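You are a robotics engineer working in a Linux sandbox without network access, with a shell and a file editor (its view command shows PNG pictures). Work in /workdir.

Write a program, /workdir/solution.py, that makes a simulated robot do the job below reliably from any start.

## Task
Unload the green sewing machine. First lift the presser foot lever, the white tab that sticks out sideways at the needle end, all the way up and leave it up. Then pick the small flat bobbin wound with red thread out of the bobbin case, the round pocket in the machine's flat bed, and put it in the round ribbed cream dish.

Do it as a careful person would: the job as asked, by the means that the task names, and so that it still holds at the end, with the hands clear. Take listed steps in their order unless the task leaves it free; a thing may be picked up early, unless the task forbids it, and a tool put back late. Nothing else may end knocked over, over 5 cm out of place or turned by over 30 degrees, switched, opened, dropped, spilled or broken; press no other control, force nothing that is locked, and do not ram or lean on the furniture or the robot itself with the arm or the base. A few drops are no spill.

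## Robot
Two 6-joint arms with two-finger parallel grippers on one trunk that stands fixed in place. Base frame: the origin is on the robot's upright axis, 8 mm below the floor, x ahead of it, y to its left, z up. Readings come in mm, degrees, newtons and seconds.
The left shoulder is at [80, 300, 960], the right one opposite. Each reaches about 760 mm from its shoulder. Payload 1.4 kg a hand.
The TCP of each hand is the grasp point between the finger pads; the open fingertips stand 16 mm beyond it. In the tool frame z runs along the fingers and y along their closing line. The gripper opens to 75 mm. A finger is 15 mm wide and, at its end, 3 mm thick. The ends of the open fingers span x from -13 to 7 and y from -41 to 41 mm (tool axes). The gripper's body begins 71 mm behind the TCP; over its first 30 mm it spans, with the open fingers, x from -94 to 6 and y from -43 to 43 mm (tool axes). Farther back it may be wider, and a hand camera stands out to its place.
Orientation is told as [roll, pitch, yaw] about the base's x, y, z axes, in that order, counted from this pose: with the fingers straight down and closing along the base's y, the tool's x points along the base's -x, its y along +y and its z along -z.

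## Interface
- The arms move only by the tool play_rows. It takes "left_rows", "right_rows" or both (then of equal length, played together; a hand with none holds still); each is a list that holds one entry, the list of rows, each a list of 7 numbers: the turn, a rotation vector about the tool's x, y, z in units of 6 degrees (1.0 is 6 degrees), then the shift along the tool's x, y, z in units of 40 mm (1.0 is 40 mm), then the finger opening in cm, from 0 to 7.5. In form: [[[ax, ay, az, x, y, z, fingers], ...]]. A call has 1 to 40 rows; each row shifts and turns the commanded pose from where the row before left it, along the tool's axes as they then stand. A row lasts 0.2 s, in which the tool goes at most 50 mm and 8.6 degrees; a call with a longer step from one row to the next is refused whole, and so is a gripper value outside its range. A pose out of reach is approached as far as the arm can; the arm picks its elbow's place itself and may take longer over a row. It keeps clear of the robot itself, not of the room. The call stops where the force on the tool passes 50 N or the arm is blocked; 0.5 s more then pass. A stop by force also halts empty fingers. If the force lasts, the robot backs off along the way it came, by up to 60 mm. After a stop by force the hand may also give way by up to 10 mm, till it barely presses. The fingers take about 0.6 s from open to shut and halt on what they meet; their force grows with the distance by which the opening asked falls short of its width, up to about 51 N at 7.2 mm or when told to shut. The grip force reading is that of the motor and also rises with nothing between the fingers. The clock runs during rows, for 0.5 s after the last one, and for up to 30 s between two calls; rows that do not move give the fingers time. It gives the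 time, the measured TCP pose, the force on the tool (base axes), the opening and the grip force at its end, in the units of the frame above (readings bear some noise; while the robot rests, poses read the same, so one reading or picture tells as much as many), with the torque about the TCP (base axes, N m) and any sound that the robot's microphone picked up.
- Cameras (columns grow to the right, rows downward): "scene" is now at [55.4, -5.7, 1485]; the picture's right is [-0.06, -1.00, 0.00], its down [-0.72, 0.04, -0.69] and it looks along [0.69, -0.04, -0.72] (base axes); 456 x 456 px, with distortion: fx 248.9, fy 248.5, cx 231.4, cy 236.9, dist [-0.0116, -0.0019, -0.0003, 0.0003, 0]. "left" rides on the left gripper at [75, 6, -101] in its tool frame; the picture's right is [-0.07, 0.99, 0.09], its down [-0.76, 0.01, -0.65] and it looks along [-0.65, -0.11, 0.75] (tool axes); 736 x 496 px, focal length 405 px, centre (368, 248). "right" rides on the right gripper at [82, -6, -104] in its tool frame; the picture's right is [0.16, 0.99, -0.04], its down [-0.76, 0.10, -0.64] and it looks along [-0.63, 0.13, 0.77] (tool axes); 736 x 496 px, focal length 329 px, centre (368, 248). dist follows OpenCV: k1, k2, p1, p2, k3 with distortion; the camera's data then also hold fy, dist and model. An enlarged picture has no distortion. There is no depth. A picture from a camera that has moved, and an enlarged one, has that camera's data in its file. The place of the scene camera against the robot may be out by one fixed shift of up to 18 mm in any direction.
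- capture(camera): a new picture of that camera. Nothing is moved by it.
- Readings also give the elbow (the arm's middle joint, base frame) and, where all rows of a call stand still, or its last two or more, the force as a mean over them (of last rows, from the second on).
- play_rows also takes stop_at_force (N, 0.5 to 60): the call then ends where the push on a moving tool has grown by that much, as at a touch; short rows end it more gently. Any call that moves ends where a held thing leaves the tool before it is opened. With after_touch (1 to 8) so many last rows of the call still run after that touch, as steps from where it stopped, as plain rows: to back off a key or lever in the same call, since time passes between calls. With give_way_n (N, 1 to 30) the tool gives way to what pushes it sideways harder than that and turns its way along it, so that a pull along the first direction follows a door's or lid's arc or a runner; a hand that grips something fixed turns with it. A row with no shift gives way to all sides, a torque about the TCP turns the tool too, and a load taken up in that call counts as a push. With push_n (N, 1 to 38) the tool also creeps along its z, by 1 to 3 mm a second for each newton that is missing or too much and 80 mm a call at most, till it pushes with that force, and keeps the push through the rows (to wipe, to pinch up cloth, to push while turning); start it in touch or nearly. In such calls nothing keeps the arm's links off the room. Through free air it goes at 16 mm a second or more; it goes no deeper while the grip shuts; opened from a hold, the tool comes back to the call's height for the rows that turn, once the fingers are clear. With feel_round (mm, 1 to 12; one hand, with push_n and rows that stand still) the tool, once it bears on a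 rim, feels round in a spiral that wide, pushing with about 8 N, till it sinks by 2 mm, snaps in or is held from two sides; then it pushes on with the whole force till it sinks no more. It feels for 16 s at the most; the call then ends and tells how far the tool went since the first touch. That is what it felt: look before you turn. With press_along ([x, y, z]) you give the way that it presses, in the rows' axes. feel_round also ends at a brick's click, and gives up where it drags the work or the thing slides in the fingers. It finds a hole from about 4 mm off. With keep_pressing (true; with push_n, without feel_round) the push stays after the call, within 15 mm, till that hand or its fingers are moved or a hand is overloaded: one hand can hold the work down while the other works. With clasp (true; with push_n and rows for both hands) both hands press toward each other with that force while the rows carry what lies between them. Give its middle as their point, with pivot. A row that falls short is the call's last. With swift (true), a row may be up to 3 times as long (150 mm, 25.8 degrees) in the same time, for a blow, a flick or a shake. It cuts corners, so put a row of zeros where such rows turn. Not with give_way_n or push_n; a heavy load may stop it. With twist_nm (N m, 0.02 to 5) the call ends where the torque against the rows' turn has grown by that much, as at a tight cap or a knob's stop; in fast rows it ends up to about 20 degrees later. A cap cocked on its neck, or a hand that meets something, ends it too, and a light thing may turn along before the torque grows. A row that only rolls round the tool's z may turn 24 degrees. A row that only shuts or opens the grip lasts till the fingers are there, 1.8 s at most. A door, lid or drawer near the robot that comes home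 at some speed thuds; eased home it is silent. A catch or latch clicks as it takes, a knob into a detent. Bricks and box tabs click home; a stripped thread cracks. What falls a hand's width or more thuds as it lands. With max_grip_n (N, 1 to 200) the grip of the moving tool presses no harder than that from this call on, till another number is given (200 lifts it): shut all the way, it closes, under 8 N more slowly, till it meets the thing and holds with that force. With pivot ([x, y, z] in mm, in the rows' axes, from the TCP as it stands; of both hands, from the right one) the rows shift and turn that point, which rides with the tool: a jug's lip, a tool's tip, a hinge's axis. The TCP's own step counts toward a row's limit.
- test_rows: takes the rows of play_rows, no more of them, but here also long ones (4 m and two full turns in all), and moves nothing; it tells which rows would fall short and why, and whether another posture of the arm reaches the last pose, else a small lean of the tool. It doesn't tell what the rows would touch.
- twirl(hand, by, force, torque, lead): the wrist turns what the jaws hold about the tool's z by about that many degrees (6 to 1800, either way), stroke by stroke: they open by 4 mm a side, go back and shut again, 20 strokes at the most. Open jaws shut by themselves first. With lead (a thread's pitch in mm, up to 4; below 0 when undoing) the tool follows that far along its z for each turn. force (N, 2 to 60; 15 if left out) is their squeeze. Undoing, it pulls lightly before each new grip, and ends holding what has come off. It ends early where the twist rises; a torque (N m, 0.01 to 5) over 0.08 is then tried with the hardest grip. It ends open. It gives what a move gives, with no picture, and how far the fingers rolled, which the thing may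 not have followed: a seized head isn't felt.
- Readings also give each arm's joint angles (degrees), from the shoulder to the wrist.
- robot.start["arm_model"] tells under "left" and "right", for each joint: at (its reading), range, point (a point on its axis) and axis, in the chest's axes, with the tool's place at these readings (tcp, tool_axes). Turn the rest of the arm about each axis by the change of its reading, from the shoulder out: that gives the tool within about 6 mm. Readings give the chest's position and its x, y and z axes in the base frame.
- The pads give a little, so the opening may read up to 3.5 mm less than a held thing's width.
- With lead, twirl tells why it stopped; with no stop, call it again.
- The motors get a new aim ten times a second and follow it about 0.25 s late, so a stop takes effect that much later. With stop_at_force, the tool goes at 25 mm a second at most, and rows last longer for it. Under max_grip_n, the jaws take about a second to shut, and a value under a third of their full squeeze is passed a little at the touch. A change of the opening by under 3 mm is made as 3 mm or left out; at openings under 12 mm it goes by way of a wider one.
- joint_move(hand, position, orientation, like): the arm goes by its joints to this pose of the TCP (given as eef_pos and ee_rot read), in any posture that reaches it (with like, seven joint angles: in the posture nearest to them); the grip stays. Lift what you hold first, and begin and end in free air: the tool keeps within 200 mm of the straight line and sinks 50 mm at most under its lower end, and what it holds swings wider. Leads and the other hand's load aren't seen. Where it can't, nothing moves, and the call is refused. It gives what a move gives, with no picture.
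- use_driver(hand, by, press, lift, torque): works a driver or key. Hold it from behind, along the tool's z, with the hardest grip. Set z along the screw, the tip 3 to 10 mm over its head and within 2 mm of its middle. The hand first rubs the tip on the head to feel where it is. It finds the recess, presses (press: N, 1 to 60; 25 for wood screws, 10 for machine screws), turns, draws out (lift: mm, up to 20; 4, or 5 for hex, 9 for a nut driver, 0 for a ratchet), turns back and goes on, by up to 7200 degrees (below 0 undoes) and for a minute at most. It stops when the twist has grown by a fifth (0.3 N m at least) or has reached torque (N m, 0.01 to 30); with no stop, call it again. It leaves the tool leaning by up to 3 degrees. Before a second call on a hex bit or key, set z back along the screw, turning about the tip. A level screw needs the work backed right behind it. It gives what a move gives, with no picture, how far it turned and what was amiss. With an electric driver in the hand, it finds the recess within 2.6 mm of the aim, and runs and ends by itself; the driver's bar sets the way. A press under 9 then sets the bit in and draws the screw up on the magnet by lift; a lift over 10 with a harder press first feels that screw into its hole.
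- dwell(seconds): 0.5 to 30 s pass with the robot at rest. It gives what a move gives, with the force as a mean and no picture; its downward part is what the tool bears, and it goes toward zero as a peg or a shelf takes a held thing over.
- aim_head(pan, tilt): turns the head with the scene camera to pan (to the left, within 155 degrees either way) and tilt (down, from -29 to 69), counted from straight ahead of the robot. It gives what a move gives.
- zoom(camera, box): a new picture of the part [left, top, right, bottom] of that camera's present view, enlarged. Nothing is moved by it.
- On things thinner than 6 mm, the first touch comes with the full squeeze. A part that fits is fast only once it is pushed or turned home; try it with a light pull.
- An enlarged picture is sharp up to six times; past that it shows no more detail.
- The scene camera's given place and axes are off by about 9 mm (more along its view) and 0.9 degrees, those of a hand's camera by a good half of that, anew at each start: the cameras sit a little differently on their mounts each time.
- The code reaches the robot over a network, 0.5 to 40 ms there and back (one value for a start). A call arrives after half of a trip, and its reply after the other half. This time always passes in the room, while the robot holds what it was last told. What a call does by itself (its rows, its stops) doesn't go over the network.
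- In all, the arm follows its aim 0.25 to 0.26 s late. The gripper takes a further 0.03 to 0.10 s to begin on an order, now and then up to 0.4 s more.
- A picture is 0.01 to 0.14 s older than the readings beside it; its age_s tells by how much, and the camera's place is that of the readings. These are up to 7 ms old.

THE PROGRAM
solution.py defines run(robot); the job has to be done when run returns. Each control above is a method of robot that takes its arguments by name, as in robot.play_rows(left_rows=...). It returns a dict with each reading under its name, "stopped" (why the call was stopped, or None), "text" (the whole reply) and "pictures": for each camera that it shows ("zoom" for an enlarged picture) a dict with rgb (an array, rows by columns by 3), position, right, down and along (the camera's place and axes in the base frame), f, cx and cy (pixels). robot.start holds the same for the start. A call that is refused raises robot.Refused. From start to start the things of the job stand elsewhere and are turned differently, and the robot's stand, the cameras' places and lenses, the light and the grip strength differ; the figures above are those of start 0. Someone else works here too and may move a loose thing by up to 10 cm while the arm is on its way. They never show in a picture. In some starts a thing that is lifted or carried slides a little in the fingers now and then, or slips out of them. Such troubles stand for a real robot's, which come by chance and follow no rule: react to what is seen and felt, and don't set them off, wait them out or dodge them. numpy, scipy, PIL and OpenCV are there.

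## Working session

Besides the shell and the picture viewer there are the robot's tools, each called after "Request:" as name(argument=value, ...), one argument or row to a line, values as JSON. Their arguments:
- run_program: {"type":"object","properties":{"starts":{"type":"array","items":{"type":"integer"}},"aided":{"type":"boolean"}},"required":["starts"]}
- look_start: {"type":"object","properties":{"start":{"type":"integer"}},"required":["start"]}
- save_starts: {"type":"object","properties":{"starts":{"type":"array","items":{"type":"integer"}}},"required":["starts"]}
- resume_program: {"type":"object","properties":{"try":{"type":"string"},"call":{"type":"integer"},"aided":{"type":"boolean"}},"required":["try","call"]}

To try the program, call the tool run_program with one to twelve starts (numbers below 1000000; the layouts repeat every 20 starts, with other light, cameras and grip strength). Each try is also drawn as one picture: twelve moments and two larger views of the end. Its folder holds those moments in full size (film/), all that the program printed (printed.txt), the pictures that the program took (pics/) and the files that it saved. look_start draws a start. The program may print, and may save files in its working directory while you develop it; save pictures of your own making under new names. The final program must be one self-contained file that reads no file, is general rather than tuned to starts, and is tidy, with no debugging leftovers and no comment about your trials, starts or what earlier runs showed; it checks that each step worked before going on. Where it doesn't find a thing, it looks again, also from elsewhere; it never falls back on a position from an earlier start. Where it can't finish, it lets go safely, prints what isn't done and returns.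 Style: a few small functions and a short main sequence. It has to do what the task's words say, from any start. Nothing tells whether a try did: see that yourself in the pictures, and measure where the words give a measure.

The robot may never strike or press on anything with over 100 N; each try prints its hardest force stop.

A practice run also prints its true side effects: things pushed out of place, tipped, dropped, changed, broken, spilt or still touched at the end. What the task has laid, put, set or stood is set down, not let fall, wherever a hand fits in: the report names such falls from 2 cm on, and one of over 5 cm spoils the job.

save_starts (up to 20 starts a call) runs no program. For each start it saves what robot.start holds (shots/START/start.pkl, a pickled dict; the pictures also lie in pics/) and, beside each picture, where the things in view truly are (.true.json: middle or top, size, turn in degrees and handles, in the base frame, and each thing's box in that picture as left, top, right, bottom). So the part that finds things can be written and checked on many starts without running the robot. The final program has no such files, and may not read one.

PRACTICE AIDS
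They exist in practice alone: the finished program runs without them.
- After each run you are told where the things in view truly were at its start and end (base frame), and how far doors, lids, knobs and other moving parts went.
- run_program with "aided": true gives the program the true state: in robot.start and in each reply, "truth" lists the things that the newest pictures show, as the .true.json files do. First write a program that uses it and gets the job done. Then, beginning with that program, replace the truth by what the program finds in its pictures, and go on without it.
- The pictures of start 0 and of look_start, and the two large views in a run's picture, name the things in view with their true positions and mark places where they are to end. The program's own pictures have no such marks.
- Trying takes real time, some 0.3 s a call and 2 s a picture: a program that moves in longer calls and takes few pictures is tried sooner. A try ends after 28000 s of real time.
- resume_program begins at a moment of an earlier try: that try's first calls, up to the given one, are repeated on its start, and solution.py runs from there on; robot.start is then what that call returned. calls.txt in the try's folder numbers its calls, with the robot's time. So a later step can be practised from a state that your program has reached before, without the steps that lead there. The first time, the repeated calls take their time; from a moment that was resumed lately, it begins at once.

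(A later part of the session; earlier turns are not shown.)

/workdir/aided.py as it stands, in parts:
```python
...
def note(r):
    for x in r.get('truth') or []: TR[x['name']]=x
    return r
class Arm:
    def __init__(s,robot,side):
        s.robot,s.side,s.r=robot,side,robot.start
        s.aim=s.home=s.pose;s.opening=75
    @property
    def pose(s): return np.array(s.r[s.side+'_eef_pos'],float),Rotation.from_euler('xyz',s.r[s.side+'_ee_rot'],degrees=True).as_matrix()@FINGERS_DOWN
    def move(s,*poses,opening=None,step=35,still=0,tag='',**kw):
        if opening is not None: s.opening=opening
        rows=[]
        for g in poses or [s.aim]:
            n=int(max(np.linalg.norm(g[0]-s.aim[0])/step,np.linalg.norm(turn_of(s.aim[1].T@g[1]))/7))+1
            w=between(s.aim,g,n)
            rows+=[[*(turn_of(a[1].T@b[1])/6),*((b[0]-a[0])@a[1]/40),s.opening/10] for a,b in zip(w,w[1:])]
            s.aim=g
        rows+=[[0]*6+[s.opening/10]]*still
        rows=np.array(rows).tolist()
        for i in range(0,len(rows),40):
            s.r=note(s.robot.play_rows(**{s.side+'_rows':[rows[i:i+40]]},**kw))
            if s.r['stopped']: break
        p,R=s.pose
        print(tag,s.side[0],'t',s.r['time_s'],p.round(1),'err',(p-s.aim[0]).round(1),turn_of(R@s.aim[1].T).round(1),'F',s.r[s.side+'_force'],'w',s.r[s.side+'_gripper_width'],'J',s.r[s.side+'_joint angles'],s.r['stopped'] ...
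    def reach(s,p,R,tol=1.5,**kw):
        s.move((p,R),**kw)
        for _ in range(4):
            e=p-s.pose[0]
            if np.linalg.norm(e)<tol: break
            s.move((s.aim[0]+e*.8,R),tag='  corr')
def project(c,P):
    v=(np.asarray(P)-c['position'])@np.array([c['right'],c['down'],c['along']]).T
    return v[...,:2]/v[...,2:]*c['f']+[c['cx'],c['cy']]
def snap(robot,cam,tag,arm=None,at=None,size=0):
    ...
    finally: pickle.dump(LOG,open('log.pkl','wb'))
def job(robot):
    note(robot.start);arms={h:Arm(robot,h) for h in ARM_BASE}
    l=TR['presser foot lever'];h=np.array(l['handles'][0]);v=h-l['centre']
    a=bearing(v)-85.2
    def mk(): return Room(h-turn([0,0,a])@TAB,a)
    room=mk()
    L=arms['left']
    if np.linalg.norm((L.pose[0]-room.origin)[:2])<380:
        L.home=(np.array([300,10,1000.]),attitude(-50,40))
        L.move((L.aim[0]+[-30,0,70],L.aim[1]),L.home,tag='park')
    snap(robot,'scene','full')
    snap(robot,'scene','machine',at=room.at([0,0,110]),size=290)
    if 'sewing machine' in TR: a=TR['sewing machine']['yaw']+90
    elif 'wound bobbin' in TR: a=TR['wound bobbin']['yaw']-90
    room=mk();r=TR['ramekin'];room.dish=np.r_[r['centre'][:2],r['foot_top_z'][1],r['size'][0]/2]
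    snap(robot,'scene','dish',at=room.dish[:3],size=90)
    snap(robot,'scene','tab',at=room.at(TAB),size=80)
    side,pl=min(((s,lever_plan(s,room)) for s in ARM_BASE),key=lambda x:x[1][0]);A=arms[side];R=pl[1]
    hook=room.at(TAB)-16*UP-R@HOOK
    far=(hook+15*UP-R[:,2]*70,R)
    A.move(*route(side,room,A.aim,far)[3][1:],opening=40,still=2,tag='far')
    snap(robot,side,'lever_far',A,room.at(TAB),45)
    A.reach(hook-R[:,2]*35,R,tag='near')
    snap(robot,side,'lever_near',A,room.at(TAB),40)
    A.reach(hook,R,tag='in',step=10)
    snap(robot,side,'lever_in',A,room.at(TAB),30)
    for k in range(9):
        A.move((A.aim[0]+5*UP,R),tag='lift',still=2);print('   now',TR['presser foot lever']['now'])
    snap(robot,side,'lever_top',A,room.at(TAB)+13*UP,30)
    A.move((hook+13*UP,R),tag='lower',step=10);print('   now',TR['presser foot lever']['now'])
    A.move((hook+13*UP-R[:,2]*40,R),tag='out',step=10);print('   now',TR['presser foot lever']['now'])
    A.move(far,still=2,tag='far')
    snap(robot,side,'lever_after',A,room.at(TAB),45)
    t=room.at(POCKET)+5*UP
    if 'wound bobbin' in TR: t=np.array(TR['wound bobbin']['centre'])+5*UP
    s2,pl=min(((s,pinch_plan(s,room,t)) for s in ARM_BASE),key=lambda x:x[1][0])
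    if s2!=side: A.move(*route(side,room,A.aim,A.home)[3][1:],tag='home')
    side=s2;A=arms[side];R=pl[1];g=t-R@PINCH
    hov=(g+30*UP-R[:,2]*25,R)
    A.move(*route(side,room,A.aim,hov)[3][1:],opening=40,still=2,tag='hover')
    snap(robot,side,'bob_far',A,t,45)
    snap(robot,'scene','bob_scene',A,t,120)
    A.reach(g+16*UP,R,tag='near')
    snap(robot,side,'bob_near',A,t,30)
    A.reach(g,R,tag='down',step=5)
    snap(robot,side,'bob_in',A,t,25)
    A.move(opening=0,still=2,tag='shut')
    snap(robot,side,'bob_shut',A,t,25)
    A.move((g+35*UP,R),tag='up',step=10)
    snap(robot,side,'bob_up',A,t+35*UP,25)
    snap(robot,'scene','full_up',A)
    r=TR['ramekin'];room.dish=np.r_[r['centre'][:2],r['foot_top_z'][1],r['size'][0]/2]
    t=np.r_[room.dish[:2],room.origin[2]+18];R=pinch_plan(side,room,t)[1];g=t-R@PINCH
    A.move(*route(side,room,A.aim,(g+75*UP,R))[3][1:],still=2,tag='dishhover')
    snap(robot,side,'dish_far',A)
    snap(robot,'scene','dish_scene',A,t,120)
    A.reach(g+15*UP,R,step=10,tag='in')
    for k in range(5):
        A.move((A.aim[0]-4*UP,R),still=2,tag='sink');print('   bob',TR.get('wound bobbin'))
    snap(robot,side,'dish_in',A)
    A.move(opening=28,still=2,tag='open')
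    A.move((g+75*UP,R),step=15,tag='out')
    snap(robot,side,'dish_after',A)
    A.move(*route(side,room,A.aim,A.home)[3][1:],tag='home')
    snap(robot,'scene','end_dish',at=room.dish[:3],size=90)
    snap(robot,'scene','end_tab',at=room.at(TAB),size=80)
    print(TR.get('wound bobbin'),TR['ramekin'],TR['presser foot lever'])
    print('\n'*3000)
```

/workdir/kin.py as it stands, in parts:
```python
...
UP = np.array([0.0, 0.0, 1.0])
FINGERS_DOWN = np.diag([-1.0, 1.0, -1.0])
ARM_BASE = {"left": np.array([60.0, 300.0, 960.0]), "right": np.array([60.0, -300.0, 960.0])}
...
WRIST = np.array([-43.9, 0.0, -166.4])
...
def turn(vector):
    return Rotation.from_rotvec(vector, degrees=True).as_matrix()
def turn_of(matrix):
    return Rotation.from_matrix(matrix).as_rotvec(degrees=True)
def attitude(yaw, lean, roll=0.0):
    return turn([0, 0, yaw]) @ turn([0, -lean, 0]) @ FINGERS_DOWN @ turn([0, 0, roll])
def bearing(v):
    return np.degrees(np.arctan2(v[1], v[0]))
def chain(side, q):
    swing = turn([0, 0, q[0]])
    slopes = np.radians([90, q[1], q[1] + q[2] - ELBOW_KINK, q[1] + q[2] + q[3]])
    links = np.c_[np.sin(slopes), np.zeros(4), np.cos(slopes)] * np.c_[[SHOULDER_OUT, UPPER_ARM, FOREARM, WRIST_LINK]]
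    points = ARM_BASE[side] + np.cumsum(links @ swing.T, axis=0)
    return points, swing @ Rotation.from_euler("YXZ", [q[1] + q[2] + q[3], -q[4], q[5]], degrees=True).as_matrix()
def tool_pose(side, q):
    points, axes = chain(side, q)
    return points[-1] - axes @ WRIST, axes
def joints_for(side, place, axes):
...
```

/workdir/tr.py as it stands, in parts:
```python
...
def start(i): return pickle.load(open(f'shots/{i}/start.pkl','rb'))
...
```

View /workdir/v/a.png

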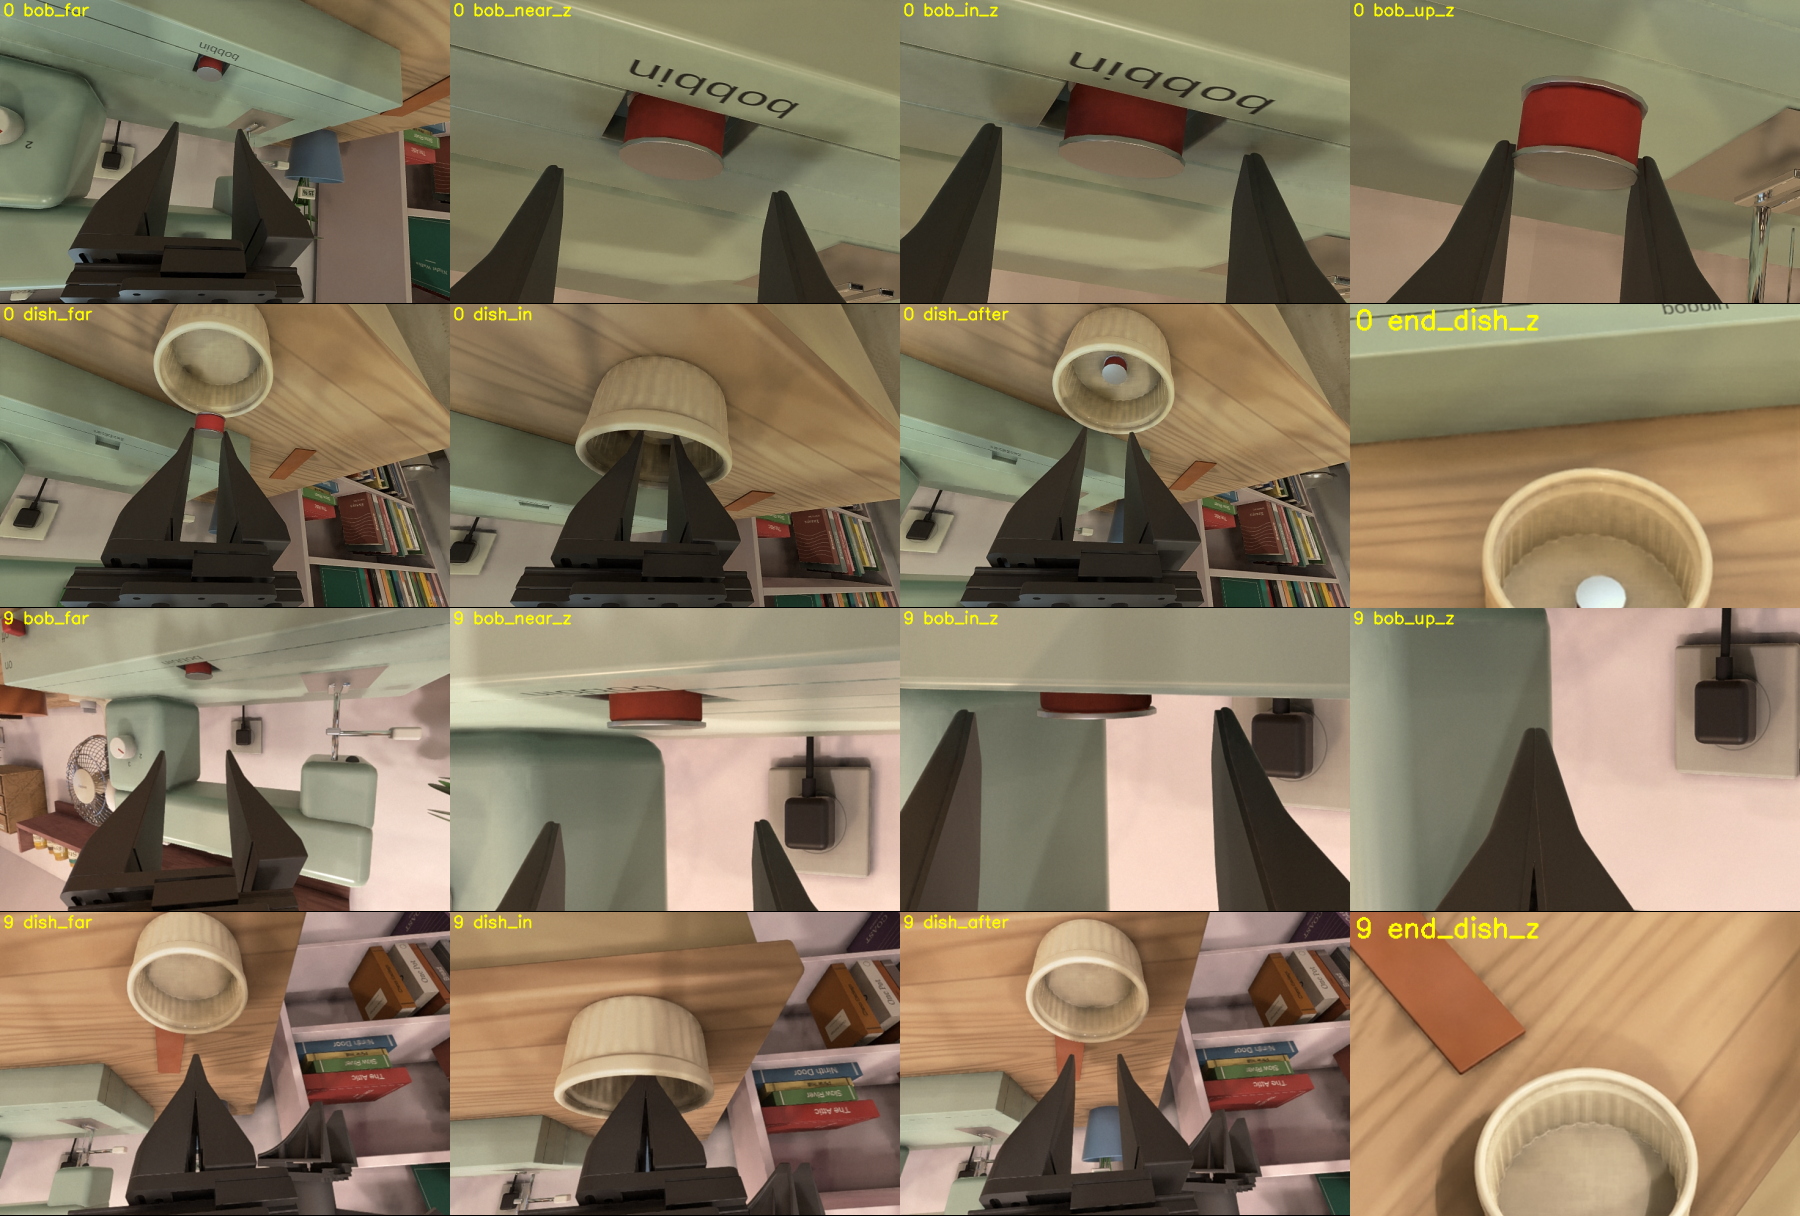

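```bash
cd /workdir; python3 - <<'E'
from kin import *
from tr import *
C=[]
for i in range(20):
    s=start(i)
    for h in ARM_BASE:
        R=Rotation.from_euler('xyz',s[h+'_ee_rot'],degrees=True).as_matrix()@FINGERS_DOWN
        c=s['pictures'][h];C.append([*(c['position']-s[h+'_eef_pos'])@R,*c['along']@R, 'dist' in c])
print(np.min(C,0).round(2),np.max(C,0).round(2),np.mean(C,0).round(2))
print([start(i)['pictures']['scene'].get('dist',[0])[0].item() for i in range(20)],{start(i)['pictures']['scene'].get('model') for i in range(20)})
E
cat > plan.py <<'E'

JOINT_LOW, JOINT_HIGH = np.array([-120, -35, 24, -83, -80, -113]), np.array([120, 115, 168, 83, 80, 113])
STIFFNESS = np.array([80, 80, 80, 11, 11, 11])
HAND_BALLS = np.array([(x, y, -66, 12) for x in (-4, -84) for y in (-38, 38)]
                      + [(0, -20, 8, 8), (0, 20, 8, 8), (80, 0, -103, 22), (35, 0, -110, 10), (-44, 0, -110, 38), (-44, 0, -166, 40)], float)
BODY = [((-135, -190, 0), (-50, 190, 60), 0.5), ((-65, -190, 0), (135, 190, 60), 6),
        ((-30, -190, 190), (70, 140, 250), 12), ((-35, -190, 55), (75, -90, 200), 12),
        ((-25, 75, 135), (65, 140, 200), 10)]
TAB = np.array([17.0, 165.0, 109.0])
POCKET = np.array([-100.0, 10.0, 60.0])

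class Room:
    def __init__(s,o,yaw): s.origin=o;s.yaw=yaw;s.axes=turn([0,0,yaw]);s.dish=None
    def at(s,p): return s.origin+np.asarray(p,float)@s.axes.T
    def gaps(s,side,q):
        (_,elbow,knuckle,wrist),axes=chain(side,q)
        motor=wrist-60*(axes@turn([0,0,-q[5]]))[:,0]
        balls=np.vstack([np.c_[wrist+(HAND_BALLS[:,:3]-WRIST)@axes.T,HAND_BALLS[:,3]],[(*motor,36),(*knuckle,45),(*(knuckle+elbow)/2,50)]])
        p=(balls[:,:3]-s.origin)@s.axes
        gaps=[p[:,2],80-p[:,0]]+[np.linalg.norm(p-np.clip(p,lo,hi),axis=1) for lo,hi,_ in BODY]
        if s.dish is not None:
            d=balls[:,:3]-s.dish[:3]
            gaps.append(np.hypot(np.maximum(np.hypot(d[:,0],d[:,1])-s.dish[3],0),np.maximum(d[:,2],0)))
        return np.min(gaps,0)-balls[:,3]
def strain(side,room,place,axes):
    q=joints_for(side,place,axes)
    short=np.linalg.norm(tool_pose(side,q)[0]-place)
    tight=np.maximum(0,np.maximum(JOINT_LOW+[12,12,22,12,12,12]-q,q-JOINT_HIGH+12))
    return (tight**2).sum()/2+30*short+(np.maximum(0,30-room.gaps(side,q))**2).sum()/2
def best_attitude(side,room,target,point,yaws,leans,roll,liked):
    opts=[]
    for yaw,lean in itertools.product(yaws,leans):
        axes=attitude(yaw,lean,roll)
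        opts.append((strain(side,room,target-axes@point,axes)+liked(yaw,lean),yaw,lean))
    c,yaw,lean=min(opts)
    return c,attitude(yaw,lean,roll),yaw,lean
HOOK=np.array([-1,0,4.]);PINCH=np.array([5,0,15.])
def lever_plan(side,room):
    return best_attitude(side,room,room.at(TAB),HOOK,room.yaw+np.arange(-60,16,3),range(64,91,2),-90,lambda y,l:(y-room.yaw+20)**2/20+(l-80)**2/4)
def pinch_plan(side,room,target):
    b=bearing(target-ARM_BASE[side])
    return best_attitude(side,room,target,PINCH,b+np.arange(-60,61,6),range(10,70,2),0,lambda y,l:(y-b)**2/100+(l-22)**2/10)
def route(side,room,a,b):
    opts=[]
    ends=[tool_pose(side,a),tool_pose(side,b)]
    for up,front in itertools.product((0,30,70,130),(0,50,100)):
        top=max(p[2] for p,_ in ends)+up
        way=[a]+[joints_for(side,np.r_[p[:2],top]-front*room.axes[:,0],R).clip(JOINT_LOW,JOINT_HIGH) for p,R in ends]+[b]
        c=sum((np.maximum(0,m-np.min([room.gaps(side,q) for q in np.linspace(s,e,10)],0))**2).sum() for s,e,m in zip(way,way[1:],(30,45,30)))
        opts.append((c+up+front,up,front,way))
    return min(opts,key=lambda o:o[0])
E
cat > arm.py <<'E'

class Arm:
    def __init__(s,robot,side):
        s.robot,s.side,s.r=robot,side,robot.start
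        s.aim=s.goal=s.home=s.q;s.opening=75;s.way=np.zeros(6)
    @property
    def pose(s): return np.array(s.r[s.side+'_eef_pos'],float),Rotation.from_euler('xyz',s.r[s.side+'_ee_rot'],degrees=True).as_matrix()@FINGERS_DOWN
    @property
    def q(s): return joints_for(s.side,*s.pose)
    def lag(s):
        load=np.linalg.norm((tool_pose(s.side,s.goal)[0]-ARM_BASE[s.side])[:2])/720
        return np.array([0,-.3*load,.3,-.2,0,0])+s.way*np.array([.15,.15+.7*load,.35,.35,.25,.25])
    def send(s,aims,opening=None,still=0,tag='',**kw):
        if opening is not None: s.opening=opening
        rows=[]
        for q in aims:
            q=q.clip(JOINT_LOW,JOINT_HIGH)
            a,b=tool_pose(s.side,s.aim),tool_pose(s.side,q);rv=turn_of(a[1].T@b[1])
            n=int(max(np.linalg.norm(b[0]-a[0])/45,np.linalg.norm(rv)/8))+1
            rows+=[[*rv/n/6,*(b[0]-a[0])@a[1]@turn(rv*k/n)/n/40,s.opening/10] for k in range(n)]
            s.aim=q
        rows=np.array(rows+[[0]*6+[s.opening/10]]*still).tolist()
        for i in range(0,len(rows),40):
            s.r=note(s.robot.play_rows(**{s.side+'_rows':[rows[i:i+40]]},**kw))
            if s.r['stopped']: break
        p,R=s.pose;g=tool_pose(s.side,s.goal)
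        print(tag,s.side[0],s.r['time_s'],p.round(1),'err',(p-g[0]).round(1),'qerr',(s.q-s.goal).round(1),'F',s.r[s.side+'_force'],'w',s.r[s.side+'_gripper_width'],s.r['stopped'] or '',*[k+':'+str(v) for k,v in s.r.items() if not k.startswith(('left_','right_','chest','head','time','text','truth','pictures','stopped')) and 'joints allow' not in k])
    def follow(s,*goals,step=4,**kw):
        aims=[]
        for goal in goals:
            goal=goal.clip(JOINT_LOW,JOINT_HIGH)
            for q in np.linspace(s.goal,goal,int(np.linalg.norm((goal-s.goal)*[1,1,.6,.5,.5,.4])/step)+2)[1:]:
                s.way=np.clip(s.way+(q-s.goal)*10,-1,1);s.goal=q
                aims.append(q+s.lag())
        s.send(aims,**kw)
    def line(s,p,R,step=10,**kw):
        a=tool_pose(s.side,s.goal);rv=turn_of(a[1].T@R)
        s.follow(*[joints_for(s.side,a[0]+(p-a[0])*t,a[1]@turn(rv*t)) for t in np.linspace(0,1,int(np.linalg.norm(p-a[0])/step)+2)[1:]],**kw)
    def settle(s,tol=2.):
        for _ in range(5):
            if np.linalg.norm((s.pose[0]-tool_pose(s.side,s.goal)[0])*[1,1,.6])<tol: break
            e=s.goal-s.q;l=s.lag()
            s.way=np.clip(s.way+e*5,-1,1)
            s.send([s.aim+.8*e+s.lag()-l],tag='  corr')
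    def reach(s,p,R,**kw): s.line(p,R,**kw);s.settle()
    def push(s,force,**kw):
        here=tool_pose(s.side,s.goal)[0]
        torque=np.array([(tool_pose(s.side,s.goal+d)[0]-here)@force for d in np.eye(6)*.1])/np.radians(.1)/1000
        s.send([s.goal+s.lag()+np.degrees(torque/STIFFNESS)],**kw)
E
python3 - <<'E'
s=open('aided.py').read()
head=s[:s.index('class Arm')];mid=s[s.index('def project'):s.index('def job')]
job='''
def job(robot):
    np.set_printoptions(suppress=True)
    note(robot.start);arms={h:Arm(robot,h) for h in ARM_BASE}
    l=TR['presser foot lever'];h=np.array(l['handles'][0]);v=h-l['centre']
    a=bearing(v)-85.2
    def mk(): return Room(h-turn([0,0,a])@TAB,a)
    room=mk()
    L=arms['left']
    def travel(A,q,**kw):
        r=route(A.side,room,A.goal,q);print('route',r[:3]);A.follow(*r[3][1:],**kw)
    if np.linalg.norm((L.pose[0]-room.origin)[:2])<380:
        L.home=joints_for('left',np.array([300,10,1000.]),attitude(-50,40))
        L.follow(joints_for('left',L.pose[0]+[-30,0,70],L.pose[1]),L.home,tag='park')
    snap(robot,'scene','full')
    snap(robot,'scene','machine',at=room.at([0,0,110]),size=290)
    if 'sewing machine' in TR: a=TR['sewing machine']['yaw']+90
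    elif 'wound bobbin' in TR: a=(TR['wound bobbin']['yaw']-90+180)%360-180
    room=mk();r=TR['ramekin'];room.dish=np.r_[r['centre'][:2],r['foot_top_z'][1],r['size'][0]/2]
    snap(robot,'scene','dish',at=room.dish[:3],size=90)
    snap(robot,'scene','tab',at=room.at(TAB),size=80)
    side,pl=min(((s,lever_plan(s,room)) for s in ARM_BASE),key=lambda x:x[1][0]);A=arms[side];R=pl[1];print('lever',side,pl[2]-a,pl[3])
    hook=room.at(TAB)-R@HOOK
    far=(hook+10*UP-R[:,2]*70,R)
    travel(A,joints_for(side,*far),opening=46,still=2,tag='far')
    snap(robot,side,'lever_far',A,room.at(TAB),45)
    A.reach(hook-R[:,2]*40,R,tag='near')
    snap(robot,side,'lever_near',A,room.at(TAB),40)
    A.reach(hook,R,tag='in',step=8)
    snap(robot,side,'lever_in',A,room.at(TAB),30)
    A.send([],opening=0,still=3,tag='shut')
    A.line(hook+8*UP,R,tag='lift')
    for f in range(2,26,2):
        A.push(f*UP,tag=f'push{f}',still=1);n=TR['presser foot lever']['now'];print('   now',n)
        if n<.5: break
    snap(robot,side,'lever_top',A,room.at(TAB)+13*UP,30)
    A.goal=A.q
    A.push(0*UP,tag='ease');print('   now',TR['presser foot lever']['now'])
    A.send([],opening=46,still=3,tag='open');print('   now',TR['presser foot lever']['now'])
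    A.line(hook+13*UP-R[:,2]*40,R,tag='out');print('   now',TR['presser foot lever']['now'])
    snap(robot,side,'lever_out',A,room.at(TAB),45)
    A.line(*far,still=2,tag='far')
    snap(robot,side,'lever_after',A,room.at(TAB),45)
    t=room.at(POCKET)+1*UP
    if 'wound bobbin' in TR: t=np.array(TR['wound bobbin']['centre'])+1*UP
    s2,pl=min(((s,pinch_plan(s,room,t)) for s in ARM_BASE),key=lambda x:x[1][0]);print('bob',s2,pl[2]-a,pl[3])
    if s2!=side: travel(A,A.home,tag='home')
    side=s2;A=arms[side];R=pl[1];g=t-R@PINCH
    hov=(g+35*UP-R[:,2]*25,R)
    travel(A,joints_for(side,*hov),opening=40,still=2,tag='hover')
    snap(robot,side,'bob_far',A,t,45)
    A.reach(g+16*UP,R,tag='near')
    snap(robot,side,'bob_near',A,t+12*UP,30)
    A.line(g-3*UP,R,tag='down',step=4)
    snap(robot,side,'bob_in',A,t+8*UP,25)
    A.send([],opening=0,still=2,tag='shut')
    snap(robot,side,'bob_shut',A,t+8*UP,25)
    A.line(g+35*UP,R,tag='up',step=10)
    snap(robot,side,'bob_up',A,t+40*UP,25)
    snap(robot,'scene','full_up',A)
    r=TR['ramekin'];room.dish=np.r_[r['centre'][:2],r['foot_top_z'][1],r['size'][0]/2]
    t=np.r_[room.dish[:2],room.origin[2]+16];R=pinch_plan(side,room,t)[1];g=t-R@PINCH
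    travel(A,joints_for(side,g+75*UP,R),still=2,tag='dishhover')
    snap(robot,side,'dish_far',A)
    snap(robot,'scene','dish_scene',A,t,120)
    r=TR['ramekin']
    if np.linalg.norm(room.dish[:2]-r['centre'][:2])>5:
        print('DISH MOVED',room.dish,r);room.dish[:2]=r['centre'][:2]
        t=np.r_[room.dish[:2],room.origin[2]+16];R=pinch_plan(side,room,t)[1];g=t-R@PINCH
        travel(A,joints_for(side,g+75*UP,R),still=2,tag='dishhover')
    A.reach(g+15*UP,R,step=10,tag='in')
    A.line(g-3*UP,R,step=4,tag='sink');print('   bob',TR.get('wound bobbin'))
    snap(robot,side,'dish_in',A)
    A.send([],opening=28,still=2,tag='open')
    A.line(g+75*UP,R,step=15,tag='out')
    snap(robot,side,'dish_after',A)
    travel(A,A.home,tag='home')
    snap(robot,'scene','end_dish',at=room.dish[:3],size=90)
    snap(robot,'scene','end_tab',at=room.at(TAB),size=80)
    print(TR.get('wound bobbin'),TR['ramekin'],TR['presser foot lever'])
    print('\\n'*3000)
'''
open('aided2.py','w').write(head+mid+job)
E
cat kin.py plan.py arm.py aided2.py > solution.py
```

```text
[  75.66  -11.56 -106.34   -0.67   -0.13    0.74    0.  ] [ 88.83  15.41 -99.66  -0.54   0.13   0.84   0.  ] [ 8.2930e+01  8.8000e-01 -1.0331e+02 -6.0000e-01 -1.0000e-02  7.9000e-01
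  0.0000e+00]
[-0.0116, -0.0282, -0.0751, -0.0311, -0.0194, -0.0422, -0.0679, -0.0344, -0.0818, -0.0666, -0.0675, -0.0867, -0.0163, -0.055, -0.0559, -0.0508, -0.086, -0.0309, -0.0827, -0.0465] {'radial'}
```

Request:
run_program(
  starts=[1,12],
  aided=true,
)

```text
start 1: the program ran to its end; ended at 58 s after 59 calls; force stops 0; side effects: none; picture: runs/007_start1/film.png
truly, at the start (base frame, mm): presser foot lever middle [467.0, 459.0, 874.0], slid to 13.2 (shut 0.0, open 13.0); ramekin middle [505.0, 205.0, 797.0], turned -121.0 degrees; needle bar middle [501.0, 435.0, 888.0], slid to -0.0 (shut 0.0, open 19.0); stiff leather strap middle [259.0, 371.0, 775.0], turned -38.0 degrees; sewing machine middle [605.0, 428.0, 910.0], turned -7.0 degrees; potted money plant middle [286.0, 626.0, 899.0], turned -7.0 degrees; stitch length dial middle [739.0, 367.0, 899.0], turned to 0.0 degrees (shut 0.0, open 120.0); hand wheel middle [808.0, 424.0, 979.0], turned to -0.0 degrees (shut 0.0, open 360.0)
truly, at the end (base frame, mm): presser foot lever middle [467.0, 459.0, 887.0], slid to 0.0 (shut 0.0, open 13.0); wound bobbin middle [504.0, 205.0, 788.0], turned 170.0 degrees; ramekin middle [505.0, 205.0, 797.0], turned -121.0 degrees; stiff leather strap middle [259.0, 371.0, 775.0], turned -38.0 degrees
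truly, parts that move: presser foot lever slides from 0 (shut) to 13 (open) mm: 13.2 at the start, -0 to 13.2 on the way, 0 at the end; needle bar slides from 0 (shut) to 19 (open) mm: -0 at the start, -0 to -0 on the way, -0 at the end; stitch length dial turns from 0 (shut) to 120 (open) degrees: 0 at the start, 0 to 0 on the way, 0 at the end; hand wheel turns from 0 (shut) to 360 (open) degrees: -0 at the start, -0 to -0 on the way, 0 at the end; sewing run key slides from 0 (shut) to 3 (open) mm: -0 at the start, -0 to -0 on the way, -0 at the end; desk fan speed dial turns from 0 (shut) to 120 (open) degrees: 0 at the start, 0 to 0 on the way, 0 at the end; sewing machine switch slides from 0 (shut) to 22 (open) mm: -0 at the start, -0 to -0 on the way, -0 at the end; left craft sideboard door turns from 0 (shut) to 100 (open) degrees: 0 at the start, 0 to 0 on the way, 0 at the end

start 12: the program ran to its end; ended at 53 s after 57 calls; force stops 0; side effects: none; picture: runs/007_start12/film.png
truly, at the start (base frame, mm): presser foot lever middle [762.0, 432.0, 882.0], slid to 13.2 (shut 0.0, open 13.0); ramekin middle [628.0, 227.0, 806.0], turned 113.0 degrees; stiff leather strap middle [599.0, 456.0, 783.0], turned -57.0 degrees
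truly, at the end (base frame, mm): presser foot lever middle [762.0, 433.0, 895.0], slid to 0.0 (shut 0.0, open 13.0); wound bobbin middle [623.0, 226.0, 796.0], turned 140.0 degrees; ramekin middle [631.0, 227.0, 806.0], turned 113.0 degrees; stiff leather strap middle [599.0, 456.0, 783.0], turned -57.0 degrees
truly, parts that move: presser foot lever slides from 0 (shut) to 13 (open) mm: 13.2 at the start, -0 to 13.2 on the way, 0 at the end; needle bar slides from 0 (shut) to 19 (open) mm: -0 at the start, -0 to -0 on the way, -0 at the end; sewing run key slides from 0 (shut) to 3 (open) mm: -0 at the start, -0 to -0 on the way, -0 at the end; stitch length dial turns from 0 (shut) to 120 (open) degrees: 0 at the start, 0 to 0 on the way, 0 at the end; hand wheel turns from 0 (shut) to 360 (open) degrees: -0 at the start, -0 to -0 on the way, -0 at the end; sewing machine switch slides from 0 (shut) to 22 (open) mm: -0 at the start, -0 to -0 on the way, -0 at the end; left craft sideboard door turns from 0 (shut) to 100 (open) degrees: 0 at the start, 0 to 0 on the way, 0 at the end
```

```bash
cd /workdir; for s in 1 12; do echo == $s; grep -v '^$' runs/007_start$s/printed.txt | sed 's/, /,/g; s/  */ /g; s/\[ /[/g' | tr '\n' '~' | sed 's/~ now/ now/g' | tr '~' '\n' | cut -c1-150 | head -42; done
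```

```text
== 1
park l 4.2 [299. 10.3 999.5] err [-1. 0.3 -0.5] qerr [-0. -0.2 0.3 -0.1 -0. -0.3] F [4.7,-4.3,2.5] w 74.9 
lever left -33.0 74
route (np.float64(0.0),0,0)
far l 12.3 [397.5 409.8 916.1] err [-0.5 0.9 2.7] qerr [-0. -0.9 -0.1 0.9 0.5 -0. ] F [-0.4,-1.0,2.5] w 46.1 
near l 13.7 [416. 430.6 894.5] err [-0.6 -0.4 -0.6] qerr [-0.1 -0. 0.1 0.1 0.2 -0.1] F [-1.7,-2.8,2.3] w 46.1 
in l 15.3 [439.9 459.8 883.9] err [-1.4 -0.6 -0.2] qerr [-0.1 -0.2 0.3 0.1 0.2 -0.1] F [-0.8,-1.6,2.4] w 46.1 
shut l 16.9 [440.1 459.4 882.8] err [-1.2 -1. -1.3] qerr [0. 0.4 0.4 -0.8 -0.3 0.1] F [-2.6,-1.4,-0.2] w 16.6 
lift l 17.7 [439.8 459.4 884.1] err [-1.5 -1. -8. ] qerr [0.1 1. 0.1 0.2 -0.3 0.1] F [5.8,2.0,-14.8] w 17.3 
push2 l 18.6 [440.1 459.5 884.6] err [-1.2 -0.9 -7.5] qerr [0.1 1. 0.1 0.1 -0.4 0.1] F [3.3,2.1,-13.1] w 17.3  now 12.9
push4 l 19.6 [440.2 459.7 885.7] err [-1.1 -0.7 -6.4] qerr [0. 0.6 -0. 0.5 -0.3 0. ] F [3.1,0.1,-8.0] w 17.3  now 12.7
push6 l 20.5 [440.6 459.3 886.1] err [-0.7 -1.1 -6. ] qerr [-0. 0.7 -0. 0.4 -0.3 0. ] F [2.4,0.7,-16.0] w 17.3  now 12.7
push8 l 21.4 [441. 459.2 887.2] err [-0.3 -1.2 -4.9] qerr [-0.1 0.6 -0. 0.2 -0.3 0. ] F [1.2,1.3,-20.9] w 17.3  now 12.6
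push10 l 22.4 [440.6 459.6 899.1] err [-0.7 -0.8 7. ] qerr [-0.2 -0.9 0.5 -0.8 0.4 0.1] F [-3.4,-2.8,-10.2] w 16.2 heard:click now -0.0
ease l 23.6 [440.1 457.5 896.5] err [-0.5 -2.1 -2.6] qerr [-0.3 -0.1 0.1 0.8 0.1 -0.1] F [3.8,1.4,-4.6] w 16.2  now -0.0
open l 25.3 [439.9 458. 896. ] err [-0.7 -1.6 -3.1] qerr [-0.2 -0.1 0. 0.9 0.1 -0.1] F [0.0,0.3,0.3] w 46.4  now 0.0
out l 26.7 [415.1 431.8 910.6] err [-1.5 0.8 2.5] qerr [0.4 -0.9 0.3 0.3 -0.5 0.1] F [2.7,1.1,-3.5] w 46.4  now 0.0
far l 28.3 [398.3 408.1 916.4] err [0.3 -0.8 3. ] qerr [-0.1 -1.1 -0.1 1.1 0. -0.1] F [2.2,0.6,-3.1] w 46.4 
bob left -91.82623742003823 24
route (np.float64(282.5564868926531),30,50)
hover l 37.1 [572.2 333. 909.6] err [0.8 2.2 1. ] qerr [0.2 -0. -0.1 -0.1 0.2 0.2] F [0.3,0.5,1.2] w 40.3 
near l 38.7 [580.7 330.3 868.2] err [-0.8 1.1 1.5] qerr [0.1 -0.4 0.4 -0.1 0.1 0.4] F [-2.3,0.2,2.2] w 40.3 
down l 40.4 [582.7 330.4 850.9] err [1.2 1.2 3.2] qerr [0. 0. -0.7 0.6 0.2 0.2] F [-3.3,-0.5,3.5] w 40.3 
shut l 41.6 [582.9 330.3 850.9] err [1.4 1.1 3.2] qerr [0. -0. -0.6 0.4 0.2 0.2] F [0.0,1.2,1.1] w 19.1 
up l 43.0 [579.4 329.7 882. ] err [-2.1 0.5 -3.7] qerr [0.1 0.2 0.3 0.1 -0. 0.2] F [5.0,0.2,-1.6] w 19.1 
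route (np.float64(198.77541303797773),30,50)
dishhover l 46.7 [503. 206.4 879.2] err [-1. 1.2 -1.6] qerr [0.1 -0.4 1. -0.8 -0.1 0.2] F [5.0,-1.5,0.1] w 19.1 
in l 48.7 [503.1 206. 820.8] err [-0.9 0.8 0. ] qerr [0.1 -0.3 0.5 -0.3 -0.1 0.2] F [-1.8,0.2,1.3] w 19.1 
sink l 50.3 [503.5 205.7 804.9] err [-0.5 0.5 2.1] qerr [0.1 -0.6 0.6 -0.4 -0.1 0.3] F [-4.0,-0.2,2.6] w 19.1 
 bob {'name': 'wound bobbin','centre': [504.0,205.0,788.0],'size': [21.0,21.0,12.0],'yaw': 170.0,'tilt': 1,'foot_top_z': [782.0,795.0]}
open l 51.4 [502.4 206. 802. ] err [-1.6 0.8 -0.8] qerr [0.1 -0.2 0.5 -0.2 -0.1 0.3] F [-2.3,-0.1,2.4] w 28.1 
out l 53.2 [502.1 206.5 877.5] err [-1.9 1.3 -3.3] qerr [0.1 -0. 0.7 -0.4 -0.1 0.3] F [0.2,-0.8,-1.6] w 28.1 
route (np.float64(0.0),0,0)
home l 58.4 [300.2 10.9 998.3] err [0.2 0.9 -1.7] qerr [0.1 -0.2 0.6 -0.5 0.1 -0.2] F [2.0,-2.6,2.0] w 28.1 
{'name': 'wound bobbin','centre': [504.0,205.0,788.0],'size': [21.0,21.0,12.0],'yaw': 170.0,'tilt': 0,'foot_top_z': [782.0,794.0]} {'name': 'ramekin',
== 12
lever left -12.0 70
route (np.float64(50.224297396025015),0,50)
far l 7.7 [685.1 418.6 925.8] err [-2. 0.1 0.5] qerr [0. -0.4 0.6 -0.2 0.2 -0.2] F [-4.7,-1.9,0.6] w 46.1 
near l 9.1 [710.4 430.7 904.9] err [-1.6 -1. -0.1] qerr [-0.1 -0.3 0.7 -0.3 0.2 -0.2] F [-6.7,-2.1,1.5] w 46.1 
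in l 10.9 [744.4 447.9 891.7] err [-0.8 -1.5 0.3] qerr [-0.2 -0.3 0.5 -0.4 0.3 -0.2] F [-7.8,-2.0,1.4] w 46.1 
shut l 12.4 [746.3 448.8 897. ] err [1.1 -0.6 5.6] qerr [-0. -0.2 0.4 -1.4 -0.2 -1.2] F [-8.5,-1.1,1.0] w 17.3 
lift l 13.2 [746.3 448.5 898.9] err [1.1 -0.9 -0.5] qerr [-0.1 0.5 0.6 -2.2 -0.2 -1.3] F [-0.2,-1.0,-5.8] w 17.3 
push2 l 14.1 [746.6 448. 899.8] err [1.4 -1.4 0.4] qerr [-0.1 0.5 0.6 -2.3 -0.1 -1.4] F [-7.6,-2.0,-6.4] w 17.3  now 13.0
push4 l 15.0 [746.8 448.2 901.3] err [1.6 -1.2 1.9] qerr [-0.1 0.4 0.6 -2.4 -0.3 -1.4] F [-6.8,-0.7,-8.5] w 17.3  now 12.7
push6 l 16.0 [747.3 448.6 914.2] err [2.1 -0.8 14.8] qerr [-0. -0.9 0.5 -1.7 -0.3 -1.5] F [-11.5,-3.1,-6.7] w 16.9 heard:click now -0.0
ease l 16.9 [746.8 448.9 911.4] err [-0.5 0.3 -2.8] qerr [0. 0.2 -0. 0.3 0. -0.1] F [-2.9,-0.7,-3.2] w 16.9  now -0.0
open l 18.3 [747.2 448.3 912.1] err [-0.1 -0.3 -2.1] qerr [-0. 0.2 -0.1 0.2 0.1 -0.1] F [-0.6,-0.7,-1.0] w 45.9  now 0.0
out l 19.6 [711.5 432.8 917.9] err [-0.5 1.1 -0.1] qerr [0. -0. 0.2 -0.2 0.2 -0.2] F [9.3,1.3,-2.6] w 45.9  now 0.0
far l 21.2 [687. 419. 924.9] err [-0.1 0.5 -0.4] qerr [0.1 0. -0.1 0.1 -0.1 -0. ] F [4.7,1.0,-2.0] w 45.9 
bob left -61.448373672269724 58
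route (np.float64(55.57442577371495),0,50)
hover l 29.4 [726.8 269.9 903.1] err [-1.1 0.5 0.7] qerr [-0. -0.7 1.3 -0.9 0.2 -0.1] F [-9.0,0.0,-0.3] w 40.0 
near l 30.8 [747. 263.6 870.5] err [-0.6 1.9 0.3] qerr [0.1 -0.6 1.2 -0.7 0.2 -0.1] F [-12.6,0.6,0.3] w 40.0 
 corr l 31.5 [748.2 261.5 871.2] err [0.6 -0.2 1. ] qerr [-0. 0.3 -1. 0.7 0.1 -0. ] F [-6.9,0.5,0.5] w 40.0 
down l 33.1 [751.3 261.5 858.5] err [3.7 -0.2 7.3] qerr [-0. -0.3 -0. -1. -0. -0.1] F [-2.9,0.1,2.0] w 40.0 
shut l 34.3 [752. 261.8 857.4] err [4.4 0.1 6.2] qerr [-0. -0.3 0.5 -1.9 0.1 -0. ] F [4.1,0.2,1.4] w 19.1 
up l 35.7 [747.7 261. 887.6] err [0.1 -0.7 -1.6] qerr [-0. -0.2 0.9 -0.9 -0.1 -0.2] F [3.7,0.3,-2.9] w 19.1 
route (np.float64(97.65868912277575),30,50)
dishhover l 40.5 [626.2 227.3 888.7] err [0.3 0. 1. ] qerr [-0. -0.3 0.4 -0.3 0.2 -0.1] F [-8.5,1.0,-1.5] w 19.1 
in l 42.5 [626.2 227. 827.9] err [0.3 -0.3 0.2] qerr [-0. 0.1 -0.3 0.2 -0. 0.1] F [-1.0,0.2,1.5] w 19.1 
sink l 44.0 [629.4 226.5 815.8] err [3.5 -0.8 6.1] qerr [-0. -0.2 -0.9 0.2 -0. 0. ] F [6.2,-1.1,4.3] w 19.1 
 bob {'name': 'wound bobbin','centre': [627.0,226.0,800.0],'size': [21.0,21.0,12.0],'yaw': 139.0,'tilt': 31,'foot_top_z': [788.0,813.0]}
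open l 45.4 [629.2 225.7 815.7] err [3.3 -1.6 6. ] qerr [-0.1 -0.2 -0.8 0.2 -0. 0.1] F [-2.6,-0.7,0.0] w 28.1 
out l 47.3 [625.9 227.2 888.2] err [-0. -0.1 0.5] qerr [0. 0.1 -0.2 0.2 -0.1 0.1] F [-13.7,1.4,-1.8] w 28.1 
route (np.float64(24.732753374387634),0,0)
home l 52.7 [215.6 617.5 879.5] err [-0.5 0.4 -2.4] qerr [-0. 0.3 0.2 -0.4 0.3 -0.1] F [2.2,2.0,1.1] w 28.1 
{'name': 'wound bobbin','centre': [623.0,226.0,796.0],'size': [21.0,21.0,12.0],'yaw': 140.0,'tilt': 0,'foot_top_z': [790.0,802.0]} {'name': 'ramekin',
```

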